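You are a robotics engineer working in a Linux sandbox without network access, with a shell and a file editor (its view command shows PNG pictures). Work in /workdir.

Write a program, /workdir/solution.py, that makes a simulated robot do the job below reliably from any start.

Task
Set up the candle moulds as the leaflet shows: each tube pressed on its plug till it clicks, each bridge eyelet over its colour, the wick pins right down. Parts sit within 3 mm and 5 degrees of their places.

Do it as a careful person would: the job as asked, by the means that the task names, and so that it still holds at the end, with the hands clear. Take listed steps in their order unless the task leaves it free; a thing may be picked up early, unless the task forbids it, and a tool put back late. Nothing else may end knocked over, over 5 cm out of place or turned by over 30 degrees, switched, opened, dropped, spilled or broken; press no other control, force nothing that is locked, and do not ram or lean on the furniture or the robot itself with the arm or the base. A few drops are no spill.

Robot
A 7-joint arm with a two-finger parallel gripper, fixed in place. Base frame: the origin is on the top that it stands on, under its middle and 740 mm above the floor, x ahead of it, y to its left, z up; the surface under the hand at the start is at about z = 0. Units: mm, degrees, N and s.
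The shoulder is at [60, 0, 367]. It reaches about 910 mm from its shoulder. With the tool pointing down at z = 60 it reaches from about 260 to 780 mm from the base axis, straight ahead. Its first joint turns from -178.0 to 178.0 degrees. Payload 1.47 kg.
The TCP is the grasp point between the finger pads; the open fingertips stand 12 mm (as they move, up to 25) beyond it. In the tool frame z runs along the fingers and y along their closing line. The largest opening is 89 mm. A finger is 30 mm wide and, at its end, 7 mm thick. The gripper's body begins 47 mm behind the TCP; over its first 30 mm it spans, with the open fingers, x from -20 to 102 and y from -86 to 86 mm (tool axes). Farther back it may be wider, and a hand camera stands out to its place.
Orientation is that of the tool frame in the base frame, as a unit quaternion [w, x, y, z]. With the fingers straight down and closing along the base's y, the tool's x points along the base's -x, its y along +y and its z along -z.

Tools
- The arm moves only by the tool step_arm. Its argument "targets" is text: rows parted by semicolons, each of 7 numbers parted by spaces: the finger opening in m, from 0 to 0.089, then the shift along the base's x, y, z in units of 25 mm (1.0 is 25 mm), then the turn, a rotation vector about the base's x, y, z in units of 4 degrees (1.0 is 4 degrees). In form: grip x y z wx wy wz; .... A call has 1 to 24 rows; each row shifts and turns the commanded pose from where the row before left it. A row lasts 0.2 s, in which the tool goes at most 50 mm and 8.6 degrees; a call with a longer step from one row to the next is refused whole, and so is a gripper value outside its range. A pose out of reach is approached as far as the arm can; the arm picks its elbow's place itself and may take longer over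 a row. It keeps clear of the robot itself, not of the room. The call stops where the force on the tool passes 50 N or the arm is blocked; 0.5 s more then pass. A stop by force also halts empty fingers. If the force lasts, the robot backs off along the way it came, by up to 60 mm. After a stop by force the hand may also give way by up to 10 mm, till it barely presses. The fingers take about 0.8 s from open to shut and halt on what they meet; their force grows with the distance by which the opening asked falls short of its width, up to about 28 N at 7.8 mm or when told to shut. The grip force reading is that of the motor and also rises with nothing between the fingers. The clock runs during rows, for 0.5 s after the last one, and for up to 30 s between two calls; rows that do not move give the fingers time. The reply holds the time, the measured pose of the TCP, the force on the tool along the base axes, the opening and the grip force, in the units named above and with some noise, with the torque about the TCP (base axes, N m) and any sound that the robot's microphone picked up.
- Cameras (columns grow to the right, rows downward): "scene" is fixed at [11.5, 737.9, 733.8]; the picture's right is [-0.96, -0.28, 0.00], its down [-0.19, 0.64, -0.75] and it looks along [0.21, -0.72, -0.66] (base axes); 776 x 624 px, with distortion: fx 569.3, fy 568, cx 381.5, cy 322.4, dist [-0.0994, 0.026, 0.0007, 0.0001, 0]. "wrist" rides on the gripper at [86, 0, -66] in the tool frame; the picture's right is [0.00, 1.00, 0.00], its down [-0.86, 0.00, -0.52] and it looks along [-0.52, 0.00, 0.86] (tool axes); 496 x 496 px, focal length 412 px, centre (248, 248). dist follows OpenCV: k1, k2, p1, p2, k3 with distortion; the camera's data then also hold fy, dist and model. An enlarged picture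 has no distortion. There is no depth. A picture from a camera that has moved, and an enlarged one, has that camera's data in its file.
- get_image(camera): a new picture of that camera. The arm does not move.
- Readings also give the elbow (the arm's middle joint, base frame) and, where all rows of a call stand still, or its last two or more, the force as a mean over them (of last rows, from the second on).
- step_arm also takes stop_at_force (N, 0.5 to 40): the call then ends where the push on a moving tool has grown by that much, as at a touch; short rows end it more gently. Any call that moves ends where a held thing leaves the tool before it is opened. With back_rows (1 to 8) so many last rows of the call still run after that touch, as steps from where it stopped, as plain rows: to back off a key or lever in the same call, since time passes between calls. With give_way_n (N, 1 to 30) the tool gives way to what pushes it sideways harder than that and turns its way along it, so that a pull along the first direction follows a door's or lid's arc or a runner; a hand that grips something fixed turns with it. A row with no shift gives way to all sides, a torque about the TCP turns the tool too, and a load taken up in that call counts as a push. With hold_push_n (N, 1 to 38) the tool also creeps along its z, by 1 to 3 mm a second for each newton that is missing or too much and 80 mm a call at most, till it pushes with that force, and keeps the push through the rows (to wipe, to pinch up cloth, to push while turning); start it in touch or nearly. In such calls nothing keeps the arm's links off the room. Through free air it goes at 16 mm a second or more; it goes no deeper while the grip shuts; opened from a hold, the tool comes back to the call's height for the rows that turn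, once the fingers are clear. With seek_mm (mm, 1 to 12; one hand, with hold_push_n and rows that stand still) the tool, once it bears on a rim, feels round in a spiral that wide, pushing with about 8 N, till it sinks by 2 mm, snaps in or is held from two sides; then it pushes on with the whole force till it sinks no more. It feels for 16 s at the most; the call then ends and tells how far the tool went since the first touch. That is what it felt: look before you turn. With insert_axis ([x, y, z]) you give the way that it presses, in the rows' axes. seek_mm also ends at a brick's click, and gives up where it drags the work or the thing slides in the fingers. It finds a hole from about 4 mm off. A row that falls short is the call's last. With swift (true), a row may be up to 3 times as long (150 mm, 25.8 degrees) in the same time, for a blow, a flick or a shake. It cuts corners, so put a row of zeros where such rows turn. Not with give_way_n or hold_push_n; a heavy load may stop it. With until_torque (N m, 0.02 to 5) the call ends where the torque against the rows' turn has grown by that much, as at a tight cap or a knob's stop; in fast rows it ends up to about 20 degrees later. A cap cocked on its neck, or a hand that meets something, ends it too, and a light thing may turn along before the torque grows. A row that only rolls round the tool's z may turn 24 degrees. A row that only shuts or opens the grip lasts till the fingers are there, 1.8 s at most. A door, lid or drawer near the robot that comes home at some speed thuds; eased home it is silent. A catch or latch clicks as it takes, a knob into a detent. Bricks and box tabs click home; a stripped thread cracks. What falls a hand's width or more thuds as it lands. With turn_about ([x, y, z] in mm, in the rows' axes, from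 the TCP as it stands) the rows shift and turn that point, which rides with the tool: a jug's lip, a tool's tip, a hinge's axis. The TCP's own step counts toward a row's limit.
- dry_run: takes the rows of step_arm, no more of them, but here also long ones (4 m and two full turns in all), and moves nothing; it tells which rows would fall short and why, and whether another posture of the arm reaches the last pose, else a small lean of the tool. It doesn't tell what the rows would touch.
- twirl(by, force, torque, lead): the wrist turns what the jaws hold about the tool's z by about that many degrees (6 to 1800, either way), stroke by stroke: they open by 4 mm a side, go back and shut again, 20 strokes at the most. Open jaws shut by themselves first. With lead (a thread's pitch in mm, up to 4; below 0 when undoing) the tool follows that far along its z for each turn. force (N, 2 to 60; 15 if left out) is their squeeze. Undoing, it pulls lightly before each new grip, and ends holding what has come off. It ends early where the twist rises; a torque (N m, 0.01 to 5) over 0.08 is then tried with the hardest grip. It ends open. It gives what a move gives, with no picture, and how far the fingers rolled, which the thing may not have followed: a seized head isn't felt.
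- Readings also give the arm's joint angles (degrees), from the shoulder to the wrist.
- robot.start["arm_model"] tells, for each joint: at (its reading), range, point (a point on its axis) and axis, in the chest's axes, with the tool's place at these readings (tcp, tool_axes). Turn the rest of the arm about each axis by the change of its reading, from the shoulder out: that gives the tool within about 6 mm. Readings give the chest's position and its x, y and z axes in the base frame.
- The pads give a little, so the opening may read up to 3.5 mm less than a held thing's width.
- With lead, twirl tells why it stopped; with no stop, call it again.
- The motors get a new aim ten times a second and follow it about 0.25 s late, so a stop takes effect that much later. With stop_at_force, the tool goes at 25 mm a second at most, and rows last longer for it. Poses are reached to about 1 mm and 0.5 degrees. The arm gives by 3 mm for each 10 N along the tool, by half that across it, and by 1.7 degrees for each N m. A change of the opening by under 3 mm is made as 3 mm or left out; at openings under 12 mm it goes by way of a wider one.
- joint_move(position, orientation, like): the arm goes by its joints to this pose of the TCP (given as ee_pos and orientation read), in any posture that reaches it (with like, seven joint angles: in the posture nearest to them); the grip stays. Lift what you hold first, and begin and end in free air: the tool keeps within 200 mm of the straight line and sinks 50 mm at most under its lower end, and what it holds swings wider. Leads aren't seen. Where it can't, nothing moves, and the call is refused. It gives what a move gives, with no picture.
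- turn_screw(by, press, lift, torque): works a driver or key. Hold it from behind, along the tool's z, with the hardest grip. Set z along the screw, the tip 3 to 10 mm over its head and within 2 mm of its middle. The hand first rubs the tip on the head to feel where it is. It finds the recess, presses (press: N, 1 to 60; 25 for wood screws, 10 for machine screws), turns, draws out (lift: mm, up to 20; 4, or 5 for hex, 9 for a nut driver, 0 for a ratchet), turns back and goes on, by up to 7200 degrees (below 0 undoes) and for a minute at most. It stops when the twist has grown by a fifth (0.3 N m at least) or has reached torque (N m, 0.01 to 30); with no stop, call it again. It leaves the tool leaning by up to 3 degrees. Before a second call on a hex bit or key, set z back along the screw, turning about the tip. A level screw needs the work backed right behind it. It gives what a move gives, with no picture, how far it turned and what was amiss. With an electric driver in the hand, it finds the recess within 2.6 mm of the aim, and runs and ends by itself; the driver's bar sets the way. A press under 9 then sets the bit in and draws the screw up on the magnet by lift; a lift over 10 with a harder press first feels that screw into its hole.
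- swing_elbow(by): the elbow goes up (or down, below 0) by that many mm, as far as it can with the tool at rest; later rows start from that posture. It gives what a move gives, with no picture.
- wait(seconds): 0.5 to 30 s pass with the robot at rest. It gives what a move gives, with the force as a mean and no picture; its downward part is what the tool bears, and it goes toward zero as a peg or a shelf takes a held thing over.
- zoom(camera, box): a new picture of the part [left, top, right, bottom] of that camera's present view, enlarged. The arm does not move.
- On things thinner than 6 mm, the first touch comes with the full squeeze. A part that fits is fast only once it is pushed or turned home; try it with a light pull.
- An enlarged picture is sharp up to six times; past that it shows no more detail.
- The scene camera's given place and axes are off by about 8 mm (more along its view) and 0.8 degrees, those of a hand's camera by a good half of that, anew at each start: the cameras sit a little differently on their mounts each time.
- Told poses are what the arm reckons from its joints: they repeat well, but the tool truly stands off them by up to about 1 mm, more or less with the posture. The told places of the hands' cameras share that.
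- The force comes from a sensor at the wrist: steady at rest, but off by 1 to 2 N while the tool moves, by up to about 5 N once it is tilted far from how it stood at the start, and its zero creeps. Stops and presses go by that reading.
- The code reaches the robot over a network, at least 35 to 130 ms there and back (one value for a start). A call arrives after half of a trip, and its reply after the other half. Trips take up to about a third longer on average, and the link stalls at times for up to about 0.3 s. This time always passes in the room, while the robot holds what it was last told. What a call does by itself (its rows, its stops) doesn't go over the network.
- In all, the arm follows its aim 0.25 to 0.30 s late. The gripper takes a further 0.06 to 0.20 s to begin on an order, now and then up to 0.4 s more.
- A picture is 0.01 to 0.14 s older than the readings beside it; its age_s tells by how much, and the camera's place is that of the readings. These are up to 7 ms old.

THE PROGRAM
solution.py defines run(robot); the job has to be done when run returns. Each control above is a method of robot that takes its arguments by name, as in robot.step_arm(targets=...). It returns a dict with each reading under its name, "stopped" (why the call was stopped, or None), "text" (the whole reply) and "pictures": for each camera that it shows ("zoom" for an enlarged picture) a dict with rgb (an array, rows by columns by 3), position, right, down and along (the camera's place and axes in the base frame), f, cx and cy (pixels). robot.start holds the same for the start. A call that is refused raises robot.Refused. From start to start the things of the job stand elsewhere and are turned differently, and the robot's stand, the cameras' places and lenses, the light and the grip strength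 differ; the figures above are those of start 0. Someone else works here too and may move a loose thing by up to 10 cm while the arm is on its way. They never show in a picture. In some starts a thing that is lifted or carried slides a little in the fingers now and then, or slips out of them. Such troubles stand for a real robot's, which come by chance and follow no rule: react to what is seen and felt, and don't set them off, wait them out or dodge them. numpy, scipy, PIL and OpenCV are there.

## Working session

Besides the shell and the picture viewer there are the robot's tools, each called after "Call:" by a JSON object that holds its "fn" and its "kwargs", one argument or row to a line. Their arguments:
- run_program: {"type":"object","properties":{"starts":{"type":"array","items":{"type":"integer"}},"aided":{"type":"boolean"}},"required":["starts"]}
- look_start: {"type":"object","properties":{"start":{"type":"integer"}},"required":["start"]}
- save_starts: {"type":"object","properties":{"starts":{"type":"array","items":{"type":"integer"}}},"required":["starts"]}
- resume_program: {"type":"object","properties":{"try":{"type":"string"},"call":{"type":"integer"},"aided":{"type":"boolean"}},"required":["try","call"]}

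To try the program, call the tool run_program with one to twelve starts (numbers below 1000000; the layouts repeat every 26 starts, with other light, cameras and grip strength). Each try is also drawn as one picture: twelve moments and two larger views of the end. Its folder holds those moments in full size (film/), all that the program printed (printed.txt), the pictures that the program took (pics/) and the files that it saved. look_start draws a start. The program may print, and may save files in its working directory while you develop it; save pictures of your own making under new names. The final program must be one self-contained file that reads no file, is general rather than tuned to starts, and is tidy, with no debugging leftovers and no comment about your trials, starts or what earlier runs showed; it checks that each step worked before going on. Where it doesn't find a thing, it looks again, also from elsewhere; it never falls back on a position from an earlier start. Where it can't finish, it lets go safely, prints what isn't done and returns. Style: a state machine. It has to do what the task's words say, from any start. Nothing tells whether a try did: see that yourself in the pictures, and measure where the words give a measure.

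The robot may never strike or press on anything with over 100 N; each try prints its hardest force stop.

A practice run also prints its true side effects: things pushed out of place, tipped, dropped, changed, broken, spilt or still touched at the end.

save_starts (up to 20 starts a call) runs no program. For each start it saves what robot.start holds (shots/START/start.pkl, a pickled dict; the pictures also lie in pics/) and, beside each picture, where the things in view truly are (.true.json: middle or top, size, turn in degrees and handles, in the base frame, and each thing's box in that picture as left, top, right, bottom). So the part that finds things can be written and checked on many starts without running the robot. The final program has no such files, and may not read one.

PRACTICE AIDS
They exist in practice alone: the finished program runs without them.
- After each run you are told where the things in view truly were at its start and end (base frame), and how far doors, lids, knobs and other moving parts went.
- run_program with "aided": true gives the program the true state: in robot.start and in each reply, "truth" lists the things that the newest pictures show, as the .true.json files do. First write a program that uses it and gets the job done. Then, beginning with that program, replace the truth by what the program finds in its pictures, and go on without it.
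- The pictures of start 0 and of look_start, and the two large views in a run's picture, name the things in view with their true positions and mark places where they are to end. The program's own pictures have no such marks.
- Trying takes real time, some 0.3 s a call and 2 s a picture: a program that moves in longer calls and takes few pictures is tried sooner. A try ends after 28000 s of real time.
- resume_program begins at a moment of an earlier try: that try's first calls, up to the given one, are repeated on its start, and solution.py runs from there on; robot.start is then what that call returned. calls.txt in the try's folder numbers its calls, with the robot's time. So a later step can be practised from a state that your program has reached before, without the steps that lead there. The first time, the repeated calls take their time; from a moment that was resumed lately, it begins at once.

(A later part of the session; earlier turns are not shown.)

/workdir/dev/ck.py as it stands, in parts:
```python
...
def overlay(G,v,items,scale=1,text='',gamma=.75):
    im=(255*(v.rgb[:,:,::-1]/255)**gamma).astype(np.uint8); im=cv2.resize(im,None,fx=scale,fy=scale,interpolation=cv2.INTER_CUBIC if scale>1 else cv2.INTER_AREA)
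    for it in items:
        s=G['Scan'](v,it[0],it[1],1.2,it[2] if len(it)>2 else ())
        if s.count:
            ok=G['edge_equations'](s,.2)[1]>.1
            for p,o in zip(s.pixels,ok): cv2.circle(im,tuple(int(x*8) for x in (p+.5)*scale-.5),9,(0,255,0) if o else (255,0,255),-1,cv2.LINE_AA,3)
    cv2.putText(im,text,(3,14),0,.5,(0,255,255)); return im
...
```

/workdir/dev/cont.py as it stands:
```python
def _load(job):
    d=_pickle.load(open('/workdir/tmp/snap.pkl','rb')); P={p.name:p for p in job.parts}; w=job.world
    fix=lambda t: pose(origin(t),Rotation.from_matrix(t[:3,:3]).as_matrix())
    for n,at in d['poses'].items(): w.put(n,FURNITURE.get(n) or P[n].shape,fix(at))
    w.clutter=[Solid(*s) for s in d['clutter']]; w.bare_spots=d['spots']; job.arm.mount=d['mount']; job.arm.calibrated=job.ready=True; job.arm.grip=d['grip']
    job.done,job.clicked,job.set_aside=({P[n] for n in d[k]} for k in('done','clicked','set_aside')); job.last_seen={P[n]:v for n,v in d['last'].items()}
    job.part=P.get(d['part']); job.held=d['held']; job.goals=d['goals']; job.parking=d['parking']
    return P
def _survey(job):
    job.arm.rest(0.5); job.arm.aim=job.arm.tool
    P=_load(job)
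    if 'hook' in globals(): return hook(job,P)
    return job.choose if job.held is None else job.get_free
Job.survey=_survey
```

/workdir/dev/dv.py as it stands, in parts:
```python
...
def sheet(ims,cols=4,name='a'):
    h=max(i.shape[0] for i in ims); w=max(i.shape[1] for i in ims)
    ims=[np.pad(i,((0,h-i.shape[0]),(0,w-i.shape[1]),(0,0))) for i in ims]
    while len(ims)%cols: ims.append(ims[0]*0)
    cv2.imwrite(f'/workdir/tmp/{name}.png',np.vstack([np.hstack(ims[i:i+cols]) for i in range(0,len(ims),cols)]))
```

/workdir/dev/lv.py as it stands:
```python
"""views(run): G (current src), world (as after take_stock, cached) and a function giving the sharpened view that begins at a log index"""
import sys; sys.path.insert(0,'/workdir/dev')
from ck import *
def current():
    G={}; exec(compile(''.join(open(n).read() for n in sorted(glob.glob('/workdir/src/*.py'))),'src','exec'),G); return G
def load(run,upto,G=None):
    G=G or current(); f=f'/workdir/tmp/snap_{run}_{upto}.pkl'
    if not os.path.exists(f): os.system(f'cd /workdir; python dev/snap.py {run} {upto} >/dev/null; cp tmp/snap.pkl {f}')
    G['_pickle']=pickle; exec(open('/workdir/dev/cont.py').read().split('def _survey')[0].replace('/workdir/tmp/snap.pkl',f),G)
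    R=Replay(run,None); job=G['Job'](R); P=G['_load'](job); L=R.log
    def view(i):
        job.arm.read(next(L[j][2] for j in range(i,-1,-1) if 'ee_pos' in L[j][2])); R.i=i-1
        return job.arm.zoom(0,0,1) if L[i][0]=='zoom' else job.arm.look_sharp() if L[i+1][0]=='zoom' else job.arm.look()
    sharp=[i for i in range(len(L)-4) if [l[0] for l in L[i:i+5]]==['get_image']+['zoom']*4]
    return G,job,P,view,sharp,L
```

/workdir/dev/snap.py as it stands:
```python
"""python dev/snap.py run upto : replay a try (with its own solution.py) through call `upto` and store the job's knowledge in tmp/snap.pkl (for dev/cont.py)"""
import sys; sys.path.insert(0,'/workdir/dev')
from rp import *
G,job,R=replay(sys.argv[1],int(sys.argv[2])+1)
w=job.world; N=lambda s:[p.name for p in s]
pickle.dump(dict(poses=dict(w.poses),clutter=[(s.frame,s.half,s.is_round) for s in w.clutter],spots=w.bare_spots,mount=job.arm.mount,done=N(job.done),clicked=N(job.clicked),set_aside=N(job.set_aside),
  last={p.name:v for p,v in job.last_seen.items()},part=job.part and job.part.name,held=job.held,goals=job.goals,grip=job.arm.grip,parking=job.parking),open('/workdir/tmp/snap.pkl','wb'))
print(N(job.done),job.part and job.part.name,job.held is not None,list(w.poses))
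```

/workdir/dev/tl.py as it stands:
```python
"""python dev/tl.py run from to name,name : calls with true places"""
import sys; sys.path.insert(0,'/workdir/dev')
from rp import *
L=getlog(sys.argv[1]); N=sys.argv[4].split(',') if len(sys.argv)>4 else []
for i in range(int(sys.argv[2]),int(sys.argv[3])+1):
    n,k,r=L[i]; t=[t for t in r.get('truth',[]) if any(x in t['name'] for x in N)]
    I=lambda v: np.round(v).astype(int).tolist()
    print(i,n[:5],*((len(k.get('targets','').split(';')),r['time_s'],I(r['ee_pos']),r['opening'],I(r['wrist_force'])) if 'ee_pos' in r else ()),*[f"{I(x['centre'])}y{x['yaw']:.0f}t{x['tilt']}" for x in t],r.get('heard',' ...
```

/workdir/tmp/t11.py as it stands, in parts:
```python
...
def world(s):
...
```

```bash
cd /workdir && cat src/g_space.py src/c_body.py; python dev/tr.py 040_start55 all | sed -n '/^5[4-9][0-9]/,/^700/p' | head -40
```

```text
# ---------------------------------------------------------------- free space

TABLE = box((-1500, 1500), (-1500, 1500), (-100, 0))
ROBOT_BASE = [box((-135, 135), (-130, 215), (68, 100)), cylinder(125, 0, 68), cylinder(35, 100, 1200, -100, 170),
              cylinder(65, 100, 115, SHOULDER[0]), cylinder(52, 100, 430, SHOULDER[0])]
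BODY_MARGIN, FAR = 7.0, 60.0


def gaps(points, radii, solids):
    """The least distance of each set of balls from each solid, up to FAR."""
    out = np.full(points.shape[:-2] + (len(solids),), FAR)
    if out.size:
        middle = points.reshape(-1, points.shape[-2], 3).mean(0)
        scatter = norm(points - middle).reshape(-1, len(radii)).max(0) + radii
        for i, solid in enumerate(solids):
            near = solid.distance(middle) < scatter + FAR
            if near.any():
                out[..., i] = np.minimum((solid.distance(points[..., near, :]) - radii[near]).min(-1), FAR)
    return out


def crowding(gap):
    """A cost that grows as things come near, and is infinite where they would touch."""
    return np.where(gap.min(-1) > 0.8, (np.maximum(0, 1 - gap / 12) ** 3).sum(-1) * 20, np.inf)


def awkwardness(joints):
    """A cost for an elbow swung out, a twisted wrist, a stretched arm and joints near their ends."""
    base, shoulder, roll, elbow, twist, wrist, hand = np.moveaxis(joints, -1, 0)
    swing, margin = np.abs(roll * np.sin(np.radians(shoulder))), joint_margin(joints)
    cost = ((roll / 40) ** 2 + (swing / 12) ** 2 + (twist / 100) ** 2 + (twist / 115) ** 6 + (hand / 170) ** 2
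            + 5 * np.maximum(0, 1 - margin / 12) ** 2 + 8 * np.maximum(0, 1 - elbow / 50) ** 2
            + (0.5 + 6 * np.sin(np.radians(twist)) ** 2) * np.maximum(0, 1 - np.abs(wrist) / 20))
    return np.where((margin > 2) & (np.abs(base) < 140) & (swing < 30) & (shoulder > -55), cost, np.inf)


class Space:
    """The obstacles, as met by the arm with a given finger opening and the points of a load in the tool frame."""

    def __init__(self, solids, opening, load=()):
        self.solids = [TABLE] + [solid.placed(np.eye(4), BODY_MARGIN) for solid in ROBOT_BASE] + list(solids)
        self.balls = np.vstack([hand_balls(opening)] + [np.append(point, 1.0) for point in load])

    def hand_gaps(self, tools):
        return gaps(apply(tools, self.balls[:, :3]), self.balls[:, 3], self.solids)

    def arm_gaps(self, joints):
        """The arm's gaps; the one to the table also stands for that between the shoulder and the arm or hand."""
        links = link_poses(joints)
        middles, shoulder = arm_balls(links), links[0][..., None, :3, :] @ np.append(SHOULDER + SHOULDER_BALL[:3], 1)
        found = gaps(middles, ARM_BALLS[:, 4] + 2, self.solids)
        middles = np.concatenate([middles, apply(links[6] @ TOOL_AT_ZERO, self.balls[:, :3])], -2)
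        radii = np.append(ARM_BALLS[:, 4], self.balls[:, 3]) + SHOULDER_BALL[3] + BODY_MARGIN + 2
        found[..., 0] = np.minimum(found[..., 0], (norm(middles - shoulder) - radii).min(-1))
        return found

    def gaps(self, joints):
        return np.minimum(self.hand_gaps(tool_pose(joints)), self.arm_gaps(joints))

    def rate(self, *stops):
        """Postures from which the tool can go through rows of poses, and a cost for awkward and crowded ones."""
        trials = np.stack([postures(tools[:, None], np.arange(-160, 161, 8.0)) for tools in stops])
        costs = awkwardness(trials).mean(0) + np.nan_to_num(np.abs(trials - trials[0]).max((0, -1)) / 30) ** 2
        rows, rated = np.arange(len(costs)), np.zeros(costs.shape, bool)
        for breadth in (0, 1, 3, 8):
            fresh = ~rated & np.isfinite(costs) & (costs <= costs.min(1, keepdims=True) + breadth)
            fresh &= ~rated[rows, costs.argmin(1), None]
            costs[fresh] += crowding(self.arm_gaps(trials[:, fresh])).max(0)
            rated |= fresh
        costs[~rated] = np.inf
        return trials[0, rows, costs.argmin(1)], costs.min(1)

    def is_free(self, start, goal):
        """Whether a move by the joints keeps its distance from things, the more so the farther from its ends."""
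        shares = np.linspace(0, 1, int(np.abs(goal - start).max() / 2) + 3)[:, None]
        found, slack = self.gaps(start + shares * (goal - start)), 0.4 * norm(goal - start)
        needed = np.minimum(found[0] + slack * shares, found[-1] + slack * (1 - shares)) - 1.5
        return (found >= needed.clip(None, 15)).all()

    def is_straight(self, start, goal):
        """Whether the hand can go straight between two poses without coming much nearer to things."""
        found = self.hand_gaps(blend(start, goal, np.linspace(0, 1, int(norm(origin(goal) - origin(start)) / 8) + 5)))
        ends = found[[0, -1]].min(0)
        return found[-1].min() > min(found[0].min(), 1) - 0.3 and (found >= ends - 0.3 * np.abs(ends) - 0.3).all(
            where=found < 10)

    def ways_out(self, joints):
        """Postures to which the tool can go straight, up and toward where the arm has room, with their costs."""
        tool, ways = tool_pose(joints), [(0, joints)]
        outward = (origin(tool) - SHOULDER) * [1, 1, 0]
        for rise, pull in itertools.product((30, 60, 100, 150, 220, 320), (0, 0.35, 0.8)):
            shift = rise * EZ + pull * (380 * unit(outward) - outward)
            if self.is_straight(tool, shifted(tool, shift)):
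                way = follow(joints, shifted(tool, shift))
                if joint_margin(way) > 2 and self.arm_gaps(np.array([way, (way + joints) / 2])).min() > 0:
                    ways.append((0.5 * norm(shift) + rise, way))
        return ways

    def route(self, start, goal):
        """The postures to pass by the joints, having gone straight to the first; as low as may be."""
        if self.is_free(start, goal):
            return [start, goal]
        pairs = sorted(itertools.product(self.ways_out(start), self.ways_out(goal)), key=lambda p: p[0][0] + p[1][0])
        for (_, a), (_, b) in pairs:
            if self.is_free(a, b):
                return [a, b]
        random = np.random.default_rng(0)
        for scatter in np.linspace(0.3, 2, 600):
            (_, a), (_, b) = pairs[random.integers(len(pairs))]
            between = (a + b) / 2 + scatter * random.normal(size=7) * [20, 20, 20, 25, 35, 35, 35]
            if (np.isfinite(awkwardness(between)) and self.gaps(between[None]).min() > 20
                    and self.is_free(a, between) and self.is_free(between, b)):
                return [a, between, b]
        raise Trouble("there is no free way for the arm")

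# ---------------------------------------------------------------- the robot's shape, as balls

# Link number, middle (from the shoulder, in the zero posture) and radius.
ARM_BALLS = np.array([
    [3, 30, 0, 250, 50], [3, 52, -10, 293, 52], [4, 52, -75, 293, 52], [4, 15, -65, 345, 48],
    [4, -25, -45, 400, 48], [4, -25, -10, 445, 48], [5, -25, -10, 490, 44], [5, -25, -40, 535, 48],
    [5, -25, -58, 585, 32], [5, -25, -58, 635, 40], [6, -25, -5, 635, 48], [6, -30, 25, 640, 53],
    [6, -63, 0, 645, 50], [6, -101, 0, 625, 44], [6, -101, 0, 660, 44], [6, -101, 0, 700, 43]], float)
SHOULDER_BALL = np.array([0, 92, 11, 50.0])


def finger_reach(opening):
    """How far the fingertips stand beyond the TCP: the linkage swings them forward as it shuts."""
    return 12.3 + np.sqrt(55 ** 2 - (opening / 2 - 9) ** 2) - 42.04


def finger_balls(opening):
    face, tip = opening / 2, finger_reach(opening)
    swing = np.array([face - 9, tip + 29.74]) / 55
    elbow = np.array([35, -90.7]) + 45 * swing + 22 * np.array([swing[1], -swing[0]])
    balls = [(x, face + 3.5, tip - back, 3.5) for x in (-12.5, -6, 0, 6, 12.5) for back in (3.2, 9)]
    balls += [(x, face + 6, tip - back, 6) for x in (-10.5, 0, 10.5) for back in (16, 25, 34)]
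    balls += [(x, face + 12, tip - 45, 9) for x in (-9, 9)]
    balls += [(0, face + 20, tip - 52, 12), (0, face + 26, tip - 62, 12), (0, *elbow, 12)]
    balls = np.array(balls)
    return np.vstack([balls, balls * [1, -1, 1, 1]])


HOUSING_BALLS = np.array(
    [(x, y, -58, 12) for x in (-9, 9) for y in (-38, -19, 0, 19, 38)]
    + [(0, y, z, r) for y in (-26, 0, 26) for z, r in ((-80, 27), (-105, 31))]
    + [(0, y, -132, 38) for y in (-12, 12)] + [(0, 0, -160, 40), (0, 48, -163, 14), (0, -48, -163, 14)]
    + [(-42, y, z, 15) for y in (-9, 9) for z in (-90, -115)]
    + [(92, 0, -78, 26), (68, 0, -100, 13), (48, 0, -114, 13)], float)


def hand_balls(opening):
    return np.vstack([finger_balls(opening), HOUSING_BALLS])


def arm_balls(links):
    """The middles of the arm's balls, from the elbow to the flange."""
    return np.stack([links[int(b[0]) - 1][..., :3, :] @ np.append(SHOULDER + b[1:4], 1) for b in ARM_BALLS], -2)
545 823s let_go pin (red) [0.89 d[0.2,-0.6,-0.7] r0.4]
548 823s finish_part pin (red)
548 838s reach pin (teal) [0.94 d[0.1,-0.1,0.2] r0.2]
554 859s take pin (teal) open=14.8 lean=15
566 861s carry pin (teal) TROUBLE the arm stopped on its way: stopped in row 5: the held thing left the tool; the commanded pose is now the measured one
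  !566 step_arm stopped: stopped in row 5: the held thing left the tool; the commanded pose is now the measured one
567 868s get_free pin (teal)
571 887s inspect pin (teal) [0.90 d[0.2,-0.1,0.0] r0.0] [0.88 d[-0.8,-0.6,0.5] r0.5] [0.97 d[-0.1,-0.2,0.0] r0.2] [0.92 d[-0.1,-0.6,0.2] r0.3] [0.88 d[0.2,-0.4,0.2] r0.5] [0.92 d[-0.2,-0.4,0
594 916s search pin (teal)
621 936s reach pin (yello [0.92 d[0.4,0.0,-0.0] r0.3]
627 958s take pin (yello open=14.8 lean=14
639 974s carry pin (yello [0.92 d[0.6,0.1,0.2] r0.1]
649 974s aim pin (yello [0.96 d[0.3,-0.1,-0.2] r0.4] [0.96 d[0.3,-0.1,-0.2] r0.4]
650 993s put pin (yello h=-0.5 calls=10
660 996s let_go pin (yello [0.89 d[0.4,0.0,-0.7] r0.4]
663 996s finish_part pin (yello
663 1008s reach pin (teal) [0.85 d[0.4,-1.3,2.1] r2.0]
672 1008s choose pin (teal) TROUBLE the wick pin (teal) cannot be taken where it lies
672 1013s get_free pin (teal)
674 1036s search pin (teal)
698 1036s choose pin (teal) TROUBLE the wick pin (teal) cannot be taken where it lies
698 1048s get_free pin (teal)
700 1074s search pin (teal)
```

```bash
cd /workdir && ls runs | tail -3; ls 040_start55 | head; ls 040_start55/pics | sed -n '/^6[5-9]/p' | head -60; python dev/tl.py 040_start55 655 676 pin
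```

```text
040_start55
040_start68
040_start74
655 step_ 3 982.1 [465, 21, 246] 14.8 [0, 0, 0] [514, 67, 80]y-135t0 [468, 22, 177]y-75t0 [244, -171, 9]y123t91 [464, 18, 113]y-135t0 [185, -122, 27]y-139t0 
656 step_ 3 983.4 [466, 21, 246] 14.8 [0, 0, 0] [514, 67, 80]y-135t0 [468, 21, 177]y-75t1 [244, -171, 9]y123t91 [464, 18, 113]y-135t0 [185, -122, 27]y-139t0 
657 step_ 3 984.6 [466, 21, 246] 14.8 [0, 0, 0] [514, 67, 80]y-135t0 [469, 21, 177]y-75t1 [244, -171, 9]y123t91 [464, 18, 113]y-135t0 [185, -122, 27]y-139t0 
658 step_ 24 990.1 [465, 20, 174] 14.8 [0, 0, -1] [514, 67, 80]y-135t0 [468, 21, 105]y-75t1 [244, -171, 9]y123t91 [464, 17, 113]y-135t0 [185, -122, 27]y-139t0 
659 step_ 10 992.7 [465, 20, 150] 14.8 [0, 0, 0] [514, 67, 80]y-135t0 [469, 21, 80]y-75t0 [244, -171, 9]y123t91 [464, 17, 113]y-135t0 [185, -122, 27]y-139t0 
660 step_ 3 994.3 [465, 20, 149] 26.0 [0, 0, 0] [514, 67, 80]y-135t0 [468, 21, 80]y-75t0 [244, -171, 9]y123t91 [464, 17, 113]y-135t0 [185, -122, 27]y-139t0 
661 step_ 7 996.3 [479, 24, 202] 26.0 [0, 0, -1] [514, 67, 80]y-135t0 [468, 21, 80]y-75t0 [244, -171, 9]y123t91 [464, 17, 113]y-135t0 [185, -122, 27]y-139t0 
662 zoom [514, 67, 80]y-135t0 [468, 21, 80]y-75t0 [244, -171, 9]y123t91 [464, 17, 113]y-135t0 [185, -122, 27]y-139t0 
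663 joint 1 999.3 [332, -177, 129] 26.0 [1, -1, 0] [514, 67, 80]y-135t0 [468, 21, 80]y-75t0 [244, -171, 9]y123t91 [464, 17, 113]y-135t0 [185, -122, 27]y-139t0 
664 step_ 3 1000.5 [308, -161, 98] 26.0 [0, -1, -1] [514, 67, 80]y-135t0 [468, 21, 80]y-75t0 [244, -171, 9]y123t91 [464, 17, 113]y-135t0 [185, -122, 27]y-139t0 
665 wait 1 1002.1 [308, -161, 98] 26.0 [0, -1, -1] [514, 67, 80]y-135t0 [468, 21, 80]y-75t0 [244, -171, 9]y123t91 [464, 17, 113]y-135t0 [185, -122, 27]y-139t0 
666 step_ 2 1003.1 [308, -161, 98] 26.0 [0, -1, -1] [514, 67, 80]y-135t0 [468, 21, 80]y-75t0 [244, -171, 9]y123t91 [464, 17, 113]y-135t0 [185, -122, 27]y-139t0 
667 step_ 3 1004.4 [308, -160, 98] 26.0 [1, -1, -1] [514, 67, 80]y-135t0 [468, 21, 80]y-75t0 [244, -171, 9]y123t91 [464, 17, 113]y-135t0 [185, -122, 27]y-139t0 
668 step_ 3 1005.6 [308, -161, 98] 26.0 [1, -1, -1] [514, 67, 80]y-135t0 [468, 21, 80]y-75t0 [244, -171, 9]y123t91 [464, 17, 113]y-135t0 [185, -122, 27]y-139t0 
669 step_ 3 1006.8 [308, -161, 98] 26.0 [1, -1, -1] [514, 67, 80]y-135t0 [468, 21, 80]y-75t0 [244, -171, 9]y123t91 [464, 17, 113]y-135t0 [185, -122, 27]y-139t0 
670 step_ 3 1008.2 [308, -161, 98] 30.8 [1, -1, -1] [514, 67, 80]y-135t0 [468, 21, 80]y-75t0 [244, -171, 9]y123t91 [464, 17, 113]y-135t0 [185, -122, 27]y-139t0 
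671 zoom [514, 67, 80]y-135t0 [468, 21, 80]y-75t0 [244, -171, 9]y123t91 [464, 17, 113]y-135t0 [185, -122, 27]y-139t0 
672 wait 1 1009.8 [308, -161, 98] 30.8 [1, -1, -1] [514, 67, 80]y-135t0 [468, 21, 80]y-75t0 [244, -171, 9]y123t91 [464, 17, 113]y-135t0 [185, -122, 27]y-139t0 
673 step_ 8 1012.9 [326, -166, 151] 30.8 [1, -1, -1] [514, 67, 80]y-135t0 [468, 21, 80]y-75t0 [244, -171, 9]y123t91 [464, 17, 113]y-135t0 [185, -122, 27]y-139t0 
674 step_ 6 1014.8 [326, -166, 210] 30.8 [1, -1, -1] [514, 67, 80]y-135t0 [468, 21, 80]y-75t0 [244, -171, 9]y123t91 [464, 17, 113]y-135t0 [185, -122, 27]y-139t0 
675 step_ 3 1016.7 [326, -166, 210] 88.4 [1, -1, -1] [514, 67, 80]y-135t0 [468, 21, 80]y-75t0 [244, -171, 9]y123t91 [464, 17, 113]y-135t0 [185, -122, 27]y-139t0 
676 joint 1 1018.2 [370, -135, 252] 88.4 [1, -1, 0] [514, 67, 80]y-135t0 [468, 21, 80]y-75t0 [244, -171, 9]y123t91 [464, 17, 113]y-135t0 [185, -122, 27]y-139t0 ls: cannot access '040_start55': No such file or directory
ls: cannot access '040_start55/pics': No such file or directory
```

```bash
cd /workdir && ls runs/040_start55; ls runs/040_start55/pics | tail -12; sed -n 1,200p dev/ck.py
```

```text
calls.txt
film
film.png
log.pkl
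pics
printed.txt
solution.py
trace.txt
913_zoom.json
913_zoom.png
917_wrist.json
917_wrist.png
918_zoom.json
918_zoom.png
919_zoom.json
919_zoom.png
920_zoom.json
920_zoom.png
921_zoom.json
921_zoom.png
"""helpers for replays: compare world with truth"""
import sys; sys.path.insert(0,'/workdir/dev')
from rp import *
NAMES={'red plug':'red mould plug','yellow plug':'yellow mould plug','teal plug':'teal mould plug','red tube':'slim mould tube','yellow tube':'middle mould tube','teal tube':'stout mould tube','bridge':'pin bridge'}
def truths(log,upto):
    T={}
    for n,k,r in log[:upto+1]:
        for t in r.get('truth',[]): T[t['name']]=t
    return T
def compare(G,job,R):
    T=truths(R.log,R.i-1)
    for p in job.parts:
        if p.name in NAMES and p.name in job.world.poses and NAMES[p.name] in T:
            at=job.world.poses[p.name]; t=T[NAMES[p.name]]
            print(p.name,(p.middle(at)-t['centre']).round(1),'tilt',round(G['angle_between'](at[:3,2],G['EZ'])),t['tilt'],t['centre'])
    for n,tn in (('stand','candle mould stand'),('tube board',)*2,('pin board',)*2,('leaflet',)*2):
        if tn in T: print(n,job.world.poses[n][:2,3].round(1),round(G['bearing'](job.world.poses[n][:3,0]),1),T[tn]['centre'],T[tn]['yaw'])
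def overlay(G,v,items,scale=1,text='',gamma=.75):
    im=(255*(v.rgb[:,:,::-1]/255)**gamma).astype(np.uint8); im=cv2.resize(im,None,fx=scale,fy=scale,interpolation=cv2.INTER_CUBIC if scale>1 else cv2.INTER_AREA)
    for it in items:
        s=G['Scan'](v,it[0],it[1],1.2,it[2] if len(it)>2 else ())
        if s.count:
            ok=G['edge_equations'](s,.2)[1]>.1
            for p,o in zip(s.pixels,ok): cv2.circle(im,tuple(int(x*8) for x in (p+.5)*scale-.5),9,(0,255,0) if o else (255,0,255),-1,cv2.LINE_AA,3)
    cv2.putText(im,text,(3,14),0,.5,(0,255,255)); return im
def sheet(ims,cols=4,name='a'):
    h=max(i.shape[0] for i in ims); w=max(i.shape[1] for i in ims)
    ims=[np.pad(i,((0,h-i.shape[0]),(0,w-i.shape[1]),(0,0))) for i in ims]
    while len(ims)%cols: ims.append(ims[0]*0)
    cv2.imwrite(f'/workdir/tmp/{name}.png',np.vstack([np.hstack(ims[i:i+cols]) for i in range(0,len(ims),cols)]))
def record(run,upto=None,current=False):
    """replay, keeping every tour's views and every see()"""
    G={}; src=open('/workdir/solution.py' if current else folder(run)+'/solution.py').read(); exec(compile(src,'sol','exec'),G)
    R=Replay(run,upto); job=G['Job'](R); R.tours=[]; R.looks=[]
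    tour=job.tour; look=job.arm.look_at
    def t(*a,**k): v=tour(*a,**k); R.tours.append((R.i,v)); return v
    def l(*a,**k): v=look(*a,**k); R.looks.append((R.i,v,dict(job.world.poses),job.part)); return v
    job.tour=t; job.arm.look_at=l
    try: job.run()
    except End: pass
    return G,job,R
```

```bash
cd /workdir && cat > tmp/t40.py <<'E'
import sys; sys.path.insert(0,'/workdir/dev')
from lv import *
G,job,P,view,sharp,L=load('040_start55',662)
job.__dict__.keys()
pin=job.pins['teal']
print(job.world.poses.get(pin.name))
s=[i for i in sharp if i>594][:7]; print(s)
vs=[view(i) for i in s]
at=job.world.poses[pin.name]
ims=[overlay(G,v,[(pin.shape,at)],.5) for v in vs[:3]]+[overlay(G,view(671),[(pin.shape,at)],.8)]
sheet(ims,2)
E
time python tmp/t40.py
```

```text
[[  -0.5    -0.01    0.87  196.53]
 [   0.87   -0.01    0.5  -196.86]
 [  -0.      1.      0.02    8.07]
 [   0.      0.      0.      1.  ]]
[600, 608, 616, 678, 685, 693, 704]
real	2m34.245s
user	2m31.804s
sys	0m2.430s
```

View /workdir/tmp/a.png

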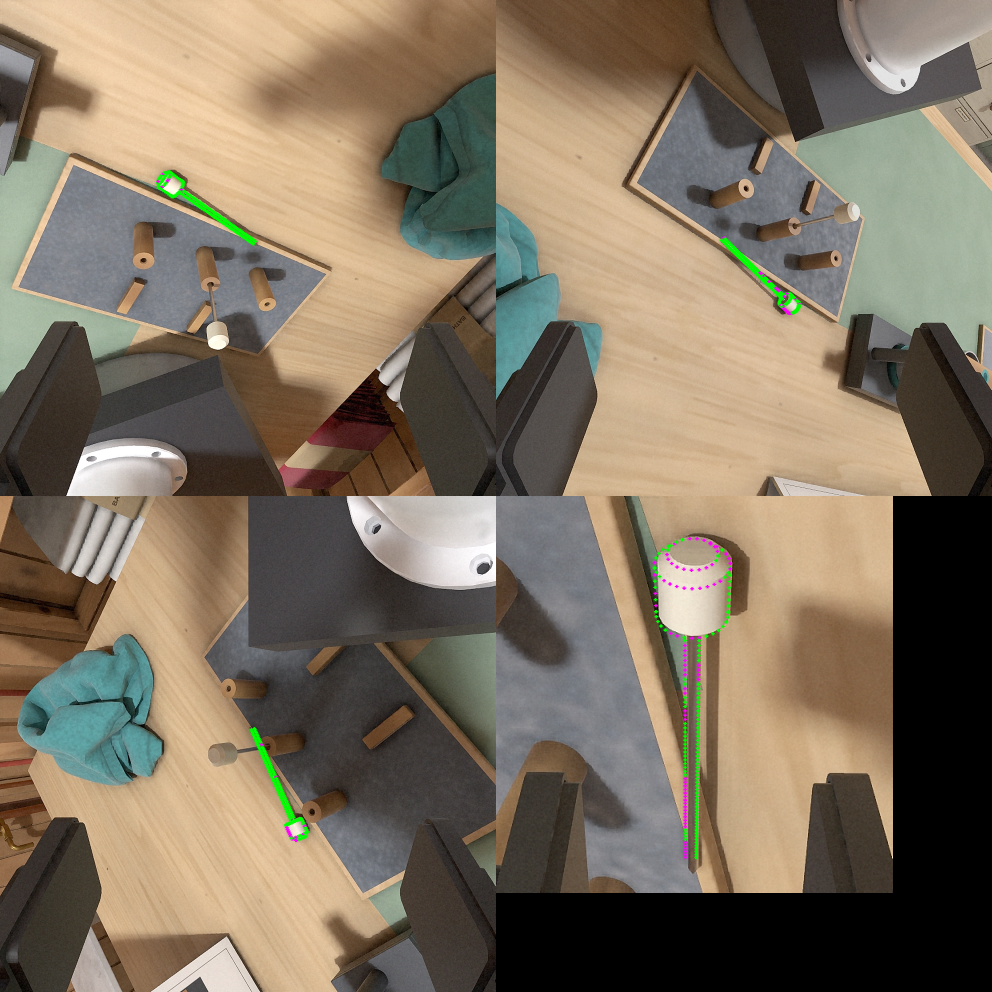

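```bash
cd /workdir && cat src/e_shapes.py src/h_arm.py; sed -n 1,40p src/a_head.py; grep -n "^def " src/a_head.py src/d_solids.py src/b_kin.py src/f_vision.py src/i_find.py
```

```text
COLOURS = ("red", "yellow", "teal")
TUBE_RADIUS = dict(zip(COLOURS, (16.0, 20.0, 24.0)))
SEAT_X = dict(zip(COLOURS, (-70.0, -6.0, 66.0)))
STAND_TOP, SEAT_FLOOR, POST_X, POST_SHOULDER, POST_TOP = 25.0, 20.0, 118.0, 108.0, 124.0
FLANGE_TOP, PLUG_HEIGHT, TUBE_LENGTH, BAND = 14.0, 22.0, 70.0, (52.0, 62.0)
BRIDGE_THICKNESS, PIN_NECK, PIN_HEAD, PIN_LENGTH = 10.0, 92.0, 101.0, 110.0
BOARD_TOP, REST_TOP, HOLDER_TOP, HOLDERS = 8.0, 16.0, 53.0, ((-60.0, 35.0), (0.0, 35.0), (60.0, 35.0))


def plug_shape(radius):
    flange, spigot = radius + 1.5, radius - 2.7
    return Shape([cylinder(flange, 0, FLANGE_TOP), cylinder(spigot, FLANGE_TOP, 20), cylinder(spigot - 1.3, 20, 22)],
                 rings=[(0, 0, flange), (0, FLANGE_TOP, flange), (0, FLANGE_TOP, spigot), (0, 20, spigot),
                        (0, PLUG_HEIGHT, spigot - 1.3)],
                 barrels=[(0, flange, 0, FLANGE_TOP), (0, spigot, FLANGE_TOP, 20)], spacing=2.0)


def tube_shape(radius):
    return Pipe(radius, radius - 1.6, TUBE_LENGTH, [(0, z, radius + 0.3) for z in BAND])


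def stand_shape():
    base = box((-132, 132), (-42, 42), (0, STAND_TOP))
    posts = [(x, r, low, high) for x in (-POST_X, POST_X)
             for r, low, high in ((7.0, STAND_TOP, POST_SHOULDER), (4.0, POST_SHOULDER, POST_TOP - 1))]
    rings = [(SEAT_X[c], STAND_TOP, TUBE_RADIUS[c] + 3.3) for c in COLOURS]
    rings += [(x, z, r) for x in (-POST_X, POST_X) for z, r in ((POST_SHOULDER, 7.0), (POST_TOP, 3.0))]
    return Shape([base] + [cylinder(r, low, high, x) for x, r, low, high in posts], rings, posts,
                 [edge for edge in box_edges(base) if edge[:, 2].min() > 0])


def bridge_shape():
    bar = box((-130, 130), (-10, 10), (0, BRIDGE_THICKNESS))
    rings = [(SEAT_X[c], BRIDGE_THICKNESS, r) for c in COLOURS for r in (7.5, 4.3)]
    rings += [(x, z, 4.7) for x in (-POST_X, POST_X) for z in (0, BRIDGE_THICKNESS)]
    return Shape([bar], rings, lines=box_edges(bar))


def pin_shape():
    return Shape([cylinder(1.5, 0, PIN_NECK), cylinder(7.5, 94.5, 107.5), cylinder(5, 107.5, PIN_LENGTH)],
                 rings=[(0, 94.5, 7.5), (0, 107.5, 7.5), (0, PIN_LENGTH, 5)],
                 barrels=[(0, 1.5, 2, PIN_NECK), (0, 7.5, 94.5, 107.5)], spacing=1.5)


def board_shape(length, width, holders=(), rests=()):
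    """A felt board with a wooden rim."""
    slab = box((-length / 2, length / 2), (-width / 2, width / 2), (0, BOARD_TOP))
    felt = Solid(slab.frame, slab.half - [5, 5, 0], False)
    return Shape([slab] + [cylinder(8, 0, HOLDER_TOP, x, y) for x, y in holders] + list(rests),
                 lines=[edge for edge in box_edges(felt) if edge[:, 2].min() > 0], spacing=4)


def leaflet_shape():
    """A card that leans back (toward +y) from its lower edge on the x axis, on two props and a flat foot."""
    lean = turn(EX, 60)
    card = box((-210, 210), (0, 303), (-3, 0))
    return Shape([card.placed(lean), box((-210, 210), (10, 193), (0, 2)), box((-175, 175), (70, 175), (0, 110))],
                 lines=[apply(lean, edge) for edge in box_edges(card) if edge[:, 2].min() > -1], spacing=6)


PLUG = {c: plug_shape(TUBE_RADIUS[c]) for c in COLOURS}
TUBE = {c: tube_shape(TUBE_RADIUS[c]) for c in COLOURS}
STAND, BRIDGE, PIN, LEAFLET = stand_shape(), bridge_shape(), pin_shape(), leaflet_shape()
TUBE_BOARD = board_shape(180, 230)
PIN_BOARD = board_shape(270, 140, HOLDERS, [box((x - 7, x + 7), (-55, -15), (0, REST_TOP)) for x in (-38, 38)])


# ---------------------------------------------------------------- the arm

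WIDE_OPEN, GENTLE_STEP, LIFT_STEP = 89.0, 12.0, 2.5
LONGEST_LEG = np.array([50, 45, 60, 60, 80, 70, 170])
WRIST_CAMERA = {"f": 412.0, "middle": 248.0, "size": 496}


class Arm:
    """Moves the robot and keeps its last readings."""

    def __init__(self, robot):
        self.robot = robot
        self.mount, self.calibrated = np.eye(4), False
        self.sounds = ""
        self.read(robot.start)
        self.aim, self.grip = self.tool, min(self.opening, WIDE_OPEN)

    def read(self, reply):
        w, x, y, z = reply["orientation"]
        self.tool = pose(reply["ee_pos"], Rotation.from_quat([x, y, z, w]).as_matrix())
        self.joints = np.array(reply["joint angles"], float)
        self.opening, self.squeeze = reply["opening"], reply["grasp_force"]
        self.force = np.array(reply.get("mean force", reply["wrist_force"]), float)
        self.stopped = reply.get("stopped") or next((name for name in reply if name.startswith("out of reach")), None)

    def call(self, name, **arguments):
        try:
            reply = getattr(self.robot, name)(**arguments)
        except self.robot.Refused as refusal:
            raise Trouble(f"{name} was refused: {refusal}") from refusal
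        self.sounds += str(reply.get("heard", ""))
        return reply

    def rows(self, target, step, still):
        shift, rotation = origin(target) - origin(self.aim), rotation_between(self.aim, target)
        count = int(np.ceil(max(norm(shift) / step, norm(rotation) / 6) - 1e-3))
        steps = [np.append(shift / 25, rotation / 4) / max(count, 1)] * count + [np.zeros(6)] * still
        return [" ".join(f"{value:.5f}" for value in (self.grip / 1000, *row)) for row in steps or [np.zeros(6)]]

    def line(self, target, step=20.0, still=1, **options):
        """Moves the tool straight to a pose; tells whether it got there without a stop."""
        rows, start = self.rows(target, step, still), self.aim
        for first in range(0, len(rows), 24):
            self.read(self.call("step_arm", targets=";".join(rows[first:first + 24]), **options))
            if self.stopped:
                way = origin(target) - origin(start)
                share = dot(origin(self.tool) - origin(start), way) / max(dot(way, way), 1e-9)
                self.aim = blend(start, target, share) if "row's line" in self.stopped else self.tool
                return False
        self.aim = target
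        return True

    def shift(self, by, **options):
        return self.line(shifted(self.aim, by), **options)

        self.grip = float(np.clip(opening, 0, WIDE_OPEN))
        self.line(self.aim, still=3)

    def glide(self, target, step=25.0):
        if not self.line(target, step):
            raise Trouble(f"the arm stopped on its way: {self.stopped}")

    def travel(self, goal, halvings=3):
        """Goes to a posture in legs that stay near the straight line, and halves those that are refused."""
        start = self.joints
        legs = int(np.abs((goal - start) / LONGEST_LEG).max()) + 1
        for joints in np.linspace(start, goal, legs + 1)[1:]:
            target = tool_pose(joints)
            x, y, z, w = Rotation.from_matrix(target[:3, :3]).as_quat().tolist()
            try:
                reply = self.call("joint_move", position=origin(target).tolist(), orientation=[w, x, y, z],
                                  like=joints.tolist())
            except Trouble:
                if halvings == 0:
                    raise
                self.travel((self.joints + joints) / 2, halvings - 1)
                self.travel(joints, halvings - 1)
                continue
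            self.read(reply)
            self.aim = self.tool if self.stopped else target
            if self.stopped:
                raise Trouble(f"the arm stopped on its way: {self.stopped}")

    def convey(self, goal):
        """Goes to a posture slowly, by the way that the joints would take."""
        for joints in np.linspace(self.joints, goal, int(np.abs(goal - self.joints).max() / 12) + 2)[1:]:
            way = follow(self.joints, tool_pose(joints))
            if joint_margin(way) > 3 and np.abs(way - joints).max() < 12:
                self.glide(tool_pose(joints), GENTLE_STEP)
            if np.abs(self.joints - joints).max() > 4:
                self.travel(joints)

    def rest(self, seconds):
        self.read(self.call("wait", seconds=seconds))

    def settle(self, target):
        """Goes to a pose, and makes up for what the arm falls short of it."""
        self.line(target, still=2)
        for _ in range(3):
            shift, rotation = origin(target) - origin(self.tool), rotation_between(self.tool, target)
            if norm(shift) > 6 or norm(rotation) > 3 or self.stopped:
                raise Trouble("the arm did not reach its pose")
            if norm(shift) < 0.45 and norm(rotation) < 0.2:
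                break
            self.line(moved(self.aim, 0.8 * shift, 0.8 * rotation), still=2)

    def press(self, force, lowest):
        """Pushes down harder and harder, keeping the push upright, till a snap, a force or a height; then eases off."""
        self.rest(0.5)
        start, place, unloaded, drift, self.sounds = self.aim, origin(self.tool), self.force, 0 * EX, ""
        for _ in range(24):
            self.shift(drift - 2 * EZ, still=3)
            push = self.force - unloaded
            if self.stopped or "snap" in self.sounds or push[2] > force:
                break
            if self.tool[2, 3] < lowest:
                self.set_grip(self.grip + 10 * np.sign(self.opening - self.grip))
                break
            drift = (0.5 * (place - origin(self.tool)) + 0.3 * push).clip(-1.5, 1.5) * [1, 1, 0]
        if not self.line(start, step=5):
            self.line(start, step=5)

    def holds(self, width):
        return self.squeeze > 4 and -4.5 < self.opening - width < 2.5

    def view(self, reply, name):
        slack = 0.0 if self.calibrated else 5.0
        screens = [solid.placed(self.tool, slack) for solid in finger_solids(self.opening)]
        return View(reply["pictures"][name], self.mount, screens + ROBOT_BASE)

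    def look(self):
        return self.view(self.call("get_image", camera="wrist"), "wrist")

    def zoom(self, left, top, side):
        return self.view(self.call("zoom", camera="wrist", box=[left, top, left + side, top + side]), "zoom")

    def look_sharp(self):
        whole = self.look()
        side = int(whole.size[0]) // 2 + 12
        corners = itertools.product((0, int(whole.size[0]) - side), repeat=2)
        return whole.sharpened([self.zoom(left, top, side) for left, top in corners])

    def look_at(self, points, margin):
        """A picture of some points and a margin round them, enlarged as far as they allow."""
        f, middle, size = WRIST_CAMERA.values()
        local = apply(inverse(self.tool @ CAMERA_IN_TOOL @ self.mount), np.reshape(points, (-1, 3)))
        depth = local[:, 2:].clip(20)
        pixels, border = middle + f * local[:, :2] / depth, f * margin / depth
        low, high = (pixels - border).min(0).clip(0, size), (pixels + border).max(0).clip(0, size)
        side = int(np.clip((high - low).max(), size / 6, size))
        if side > 0.75 * size:
            return self.look_sharp()
        return self.zoom(*(int(value) for value in np.clip((low + high - side) / 2, 0, size - side)), side)
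"""Sets up the candle moulds: plugs, tubes, bridge and wick pins, in the leaflet's order.

Units are mm, degrees and N, in the robot's base frame unless a name says otherwise.
"""
import collections
import contextlib
import copy
import itertools

import cv2
import numpy as np
from scipy import fft, ndimage
from scipy.spatial.transform import Rotation

# ---------------------------------------------------------------- geometry

EX, EY, EZ = np.eye(3)


class Trouble(Exception):
    """A step did not work."""


def norm(v):
    return np.linalg.norm(v, axis=-1)


def unit(v):
    v = np.asarray(v, float)
    return v / np.maximum(norm(v)[..., None], 1e-12)


def dot(a, b):
    return (a * b).sum(-1)


def wrap(angle):
    return (angle + 180.0) % 360.0 - 180.0


src/a_head.py:24:def norm(v):
src/a_head.py:28:def unit(v):
src/a_head.py:33:def dot(a, b):
src/a_head.py:37:def wrap(angle):
src/a_head.py:41:def angle_between(a, b):
src/a_head.py:45:def bearing(v):
src/a_head.py:49:def heading(angle):
src/a_head.py:54:def pose(position=(0, 0, 0), axes=None):
src/a_head.py:63:def spin(vector):
src/a_head.py:70:def turn(axis, angle):
src/a_head.py:74:def inverse(t):
src/a_head.py:79:def apply(t, points):
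src/a_head.py:84:def origin(t):
src/a_head.py:88:def z_axis(t):
src/a_head.py:92:def shifted(t, by):
src/a_head.py:96:def rotation_between(a, b):
src/a_head.py:101:def moved(t, shift, rotation):
src/a_head.py:106:def blend(a, b, shares):
src/a_head.py:111:def along(position, axis):
src/a_head.py:119:def flat(x, y, z, yaw):
src/a_head.py:123:def grid(*values):
src/a_head.py:127:def spread_out(points, distance):
src/d_solids.py:52:def box(x, y, z):
src/d_solids.py:57:def cylinder(radius, low, high, x=0.0, y=0.0):
src/d_solids.py:61:def hidden(solids, eye, points):
src/d_solids.py:73:def box_edges(solid):
src/b_kin.py:13:def link_poses(joints):
src/b_kin.py:23:def tool_pose(joints):
src/b_kin.py:27:def postures(tool, last):
src/b_kin.py:63:def follow(joints, tool):
src/b_kin.py:77:def joint_margin(joints):
src/f_vision.py:7:def finger_solids(opening):
src/f_vision.py:79:def sample(image, pixels):
src/f_vision.py:149:def nudge(frame, change):
src/f_vision.py:155:def search_edges(scans, frame, spread):
src/f_vision.py:174:def edge_equations(scan, width):
src/f_vision.py:181:def agreeing(scan):
src/f_vision.py:189:def fit(shape, at, views, spread, frame=None, blockers=(), reaches=(6.0, 2.5)):
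src/f_vision.py:221:def calibrate(shape, at, sightings):
src/i_find.py:8:def above(value, limit, softness):
src/i_find.py:12:def edge_feature(tones):
src/i_find.py:19:def dark_grey(tones):
src/i_find.py:23:def paper_white(tones):
src/i_find.py:27:def level_map(views, z, feature):
src/i_find.py:40:def edge_layer(shape, z):
src/i_find.py:47:def face_layer(feature, z, half_x, half_y, middle_y=0.0, border=0.0):
src/i_find.py:63:def search_level(layers, views, count):
src/i_find.py:82:def find_furniture(views):
src/i_find.py:94:def find_clutter(views):
src/i_find.py:110:def find_bare_table(views):
src/i_find.py:120:def fit_stand(at, views):
```

```bash
cd /workdir && python dev/tl.py 040_start53 408 424 "red mould" ; python dev/tl.py 040_start53 455 462 "red mould"; python dev/tl.py 040_start74 488 496 slim; cat dev/cont.py; cat dev/wrap.py
```

```text
408 step_ 3 588.7 [322, -253, 135] 54.0 [-1, 0, 0] [200, -8, 19]y-147t0 
409 joint 1 590.3 [401, -160, 155] 54.0 [-1, 1, -1] [200, -8, 19]y-147t0 
410 joint 1 592.0 [360, -80, 141] 54.0 [-1, 0, -1] [200, -8, 19]y-147t0 
411 joint 1 593.6 [198, -7, 109] 54.0 [-1, 1, 0] [200, -8, 19]y-147t0 
412 wait 1 595.2 [199, -7, 110] 54.0 [-1, 0, 0] [200, -8, 19]y-147t0 
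413 step_ 2 596.1 [199, -7, 110] 54.0 [-1, 0, 0] [200, -8, 19]y-147t0 
414 step_ 3 597.3 [199, -7, 110] 54.0 [-1, 0, 0] [200, -8, 19]y-147t0 
415 step_ 3 598.5 [199, -7, 109] 54.0 [-1, 0, 0] [200, -8, 19]y-147t0 
416 step_ 3 599.7 [199, -7, 109] 54.0 [-1, 0, 0] [200, -8, 19]y-147t0 
417 step_ 3 601.0 [199, -7, 109] 51.2 [-1, 0, 0] [200, -8, 19]y-147t0 
418 zoom [200, -8, 19]y-147t0 
419 step_ 3 602.3 [200, -9, 110] 51.2 [-1, 0, 0] [200, -8, 19]y-147t0 
420 step_ 3 603.5 [201, -9, 110] 51.2 [-1, 0, 0] [200, -8, 19]y-147t0 
421 step_ 15 606.6 [201, -8, 65] 51.2 [-1, 0, 0] [200, -8, 19]y-147t0 
422 wait 1 607.7 [201, -8, 65] 51.2 [-1, 0, 0] [200, -8, 19]y-147t0 
423 step_ 8 610.7 [201, -9, 120] 51.2 [-1, 1, 0] [200, -8, 19]y-147t0 
424 step_ 10 613.4 [201, -9, 220] 51.2 [-1, 0, 0] [200, -8, 19]y-147t0 
455 step_ 3 654.7 [201, -10, 110] 88.8 [-1, 1, 0] [200, -8, 19]y-147t0 
456 step_ 3 655.9 [200, -10, 110] 88.8 [-1, 0, 0] [200, -8, 19]y-147t0 
457 step_ 3 657.1 [201, -10, 110] 88.8 [-1, 1, 0] [200, -8, 19]y-147t0 
458 step_ 3 658.8 [201, -10, 110] 50.7 [-1, 0, 0] [200, -8, 19]y-147t0 
459 zoom [200, -8, 19]y-147t0 
460 step_ 3 660.2 [200, -8, 110] 50.7 [-1, 0, 0] [200, -8, 19]y-147t0 
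461 step_ 3 661.4 [201, -8, 110] 50.7 [-1, 0, 0] [200, -8, 19]y-147t0 
462 step_ 3 662.6 [201, -8, 110] 50.7 [-1, 1, 0] [200, -8, 19]y-147t0 
488 step_ 3 729.3 [362, -64, 195] 28.3 [0, 0, 0] [240, 229, 24]y-30t90 
489 joint 1 731.9 [362, 59, 144] 28.3 [0, 0, 0] [240, 229, 24]y-30t90 
490 joint 1 734.4 [227, 210, 112] 28.3 [0, 0, 0] [240, 229, 24]y-30t90 
491 wait 1 736.0 [228, 209, 112] 28.3 [0, 0, 0] [240, 229, 24]y-30t90 
492 step_ 2 737.1 [228, 209, 112] 28.3 [0, 0, 0] [240, 229, 24]y-30t90 
493 step_ 3 738.7 [228, 209, 112] 47.6 [0, 0, 0] [240, 229, 24]y-30t90 
494 zoom [240, 229, 24]y-30t90 
495 step_ 3 740.2 [227, 209, 112] 47.6 [0, 0, 0] [240, 229, 24]y-30t90 
496 step_ 3 741.4 [227, 208, 112] 47.6 [0, 0, 0] [240, 229, 24]y-30t90 
def _load(job):
    d=_pickle.load(open('/workdir/tmp/snap.pkl','rb')); P={p.name:p for p in job.parts}; w=job.world
    fix=lambda t: pose(origin(t),Rotation.from_matrix(t[:3,:3]).as_matrix())
    for n,at in d['poses'].items(): w.put(n,FURNITURE.get(n) or P[n].shape,fix(at))
    w.clutter=[Solid(*s) for s in d['clutter']]; w.bare_spots=d['spots']; job.arm.mount=d['mount']; job.arm.calibrated=job.ready=True; job.arm.grip=d['grip']
    job.done,job.clicked,job.set_aside=({P[n] for n in d[k]} for k in('done','clicked','set_aside')); job.last_seen={P[n]:v for n,v in d['last'].items()}
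    job.part=P.get(d['part']); job.held=d['held']; job.goals=d['goals']; job.parking=d['parking']
    return P
def _survey(job):
    job.arm.rest(0.5); job.arm.aim=job.arm.tool
    P=_load(job)
    if 'hook' in globals(): return hook(job,P)
    return job.choose if job.held is None else job.get_free
Job.survey=_survey
import pickle as _pickle, time as _time, traceback as _tb
class Recorder:
    def __init__(s, robot):
        s._r=robot; s.start=robot.start if 'ee_pos' in robot.start else robot.wait(seconds=0.5); s.Refused=robot.Refused; s.log=[('start',{},s.slim(s.start))]; s.truth={}; s.t=0
    def slim(s,r):
        r=dict(r)
        if r.get('pictures'): r['pictures']={k:dict(p,rgb=int(np.asarray(p['rgb'])[::7,::7,:3].sum())) for k,p in r['pictures'].items()}
        return r
    def __getattr__(s,name):
        def f(**kw):
            try: r=getattr(s._r,name)(**kw)
            except s.Refused as e:
                s.log.append((name,kw,{'refused':str(e)})); TRACE[-1:]==[f'  !refused {name} {e}'] or TR(f'  !refused {name} {e}'); raise
            s.log.append((name,kw,s.slim(r))); s.t=r.get('time_s',s.t)
            if r.get('stopped') and 'as was asked' not in r['stopped']: TR(f"  !{len(s.log)-1} {name} stopped: {r['stopped'][:90]}")
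            if r.get('heard'): TR(f"  !{len(s.log)-1} heard {r['heard']} F={r.get('wrist_force')}")
            return r
        return f
TRACE=[]
def TR(t): TRACE.append(t)
_fit=fit; FITS=[]
def fit(shape,at,views,*a,**k):
    r=_fit(shape,at,views,*a,**k); FITS.append((shape,at,None,r)); return r
def _r(v): return np.round(v,1).tolist()
def traced(job,robot,name):
    f=getattr(job,name)
    def g():
        if robot.t>2600 and name!='finish': TR('CUT'); return None
        n=len(robot.log); FITS.clear(); t=_time.time(); k=len(TRACE); note=''
        try: return f()
        except Trouble as e: note=f' TROUBLE {e}'; raise
        except ValueError: note=' TROUBLE '+_tb.format_exc(); raise
        finally:
            p=job.part
            if name in('reach','carry','aim','let_go','inspect','finish_part'):
                note=note+''.join(f' [{r[1]:.2f} d{_r(origin(r[0])-origin(at))} r{norm(rotation_between(at,r[0])):.1f}]'.replace(', ',',') for _,at,_,r in FITS)
            if name=='put' and job.held is not None: note=f' h={job.arm.tool[2,3]-(job.goal@inverse(job.held))[2,3]:.1f} calls={len(robot.log)-n}'+note
            if name=='finish_part' and len(robot.log)>n: note=f' F={max(r.get("mean force",[0,0,0])[2] for _,_,r in robot.log[n:]):.0f} lean={angle_between(z_axis(job.arm.tool),-EZ):.0f} q5={job.arm.joints[4]:.0f}'+note
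            if name=='take': note=' park'*job.parking+f' open={job.arm.opening} lean={angle_between(z_axis(job.arm.tool),-EZ):.0f}'+note
            if name=='calibrate': note=f" mount {_r(origin(job.arm.mount))} {np.round(rotation_between(np.eye(4),job.arm.mount),2)} stand {_r(origin(job.world.poses['stand'])[:2])} {bearing(job.world.poses['stand'][:3,0]):.1f}"+note
            if name=='take_stock': note=f' missing {[q.name for q in job.missing()]}'+note
            if name!='choose' or note: TRACE.insert(k,f"{n} {robot.t:.0f}s {name} {p.name.replace('wick ','')[:10] if p else ''}{note}")
    g.__name__=name
    setattr(job,name,g)
def final(log):
    """true end state relative to the stand, where the run is aided"""
    T={}; pins=[]
    for n,k,r in log:
        ts=r.get('truth',[])
        for t in ts: T[t['name']]=t
        if any(t['name']=='wick pin' for t in ts): pins=(pins+[t for t in ts if t['name']=='wick pin'])[-9:]
    if 'candle mould stand' not in T: return ''
    st=T['candle mould stand']; B=inverse(flat(*st['centre'][:2],0,st['yaw'])); o=''
    for names,z in ((['red mould plug','yellow mould plug','teal mould plug'],31),(['slim mould tube','middle mould tube','stout mould tube'],69),(['pin bridge'],113)):
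        for n,x in zip(names,(-70,-6,66) if len(names)>1 else (0,)):
            d=apply(B,np.array(T[n]['centre'],float))-(x,0,z) if n in T else np.full(3,99.)
            o+=f" {n[:3]}:{norm(d[:2]):.0f},{d[2]:.0f}"+(f"/{T[n]['tilt']}" if n in T and T[n]['tilt'] else '')
    for x in (-70,-6,66):
        d,t=min(((apply(B,np.array(t['centre'],float))-(x,0,81),t) for t in pins[::-1]),key=lambda e:norm(e[0])//4,default=(np.full(3,99.),{'tilt':0}))
        o+=f" pin:{norm(d[:2]):.0f},{d[2]:.0f}"+(f"/{t['tilt']}" if t['tilt'] else '')
    return o
def run(robot):
    import builtins; globals()['print']=lambda m,*a: None if str(m).startswith('Setback') else builtins.print(m,*a)
    robot=Recorder(robot); job=Job(robot); t0=_time.time()
    for name in 'survey calibrate take_stock search inspect choose reach take carry choose_other_place aim put let_go finish_part get_free finish'.split():
        if hasattr(job,name): traced(job,robot,name)
    try: job.run()
    except Exception: TR(_tb.format_exc()); print('CRASH')
    TR('FINAL '+final(robot.log))
    TR(f'end {robot.t:.0f}s real {_time.time()-t0:.0f}s calls {len(robot.log)}')
    open('trace.txt','w').write('\n'.join(TRACE)+'\n')
    if not (type(robot._r).__name__=='Replay'): _pickle.dump(robot.log,open('log.pkl','wb'))
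    return job if (type(robot._r).__name__=='Replay') else None
```

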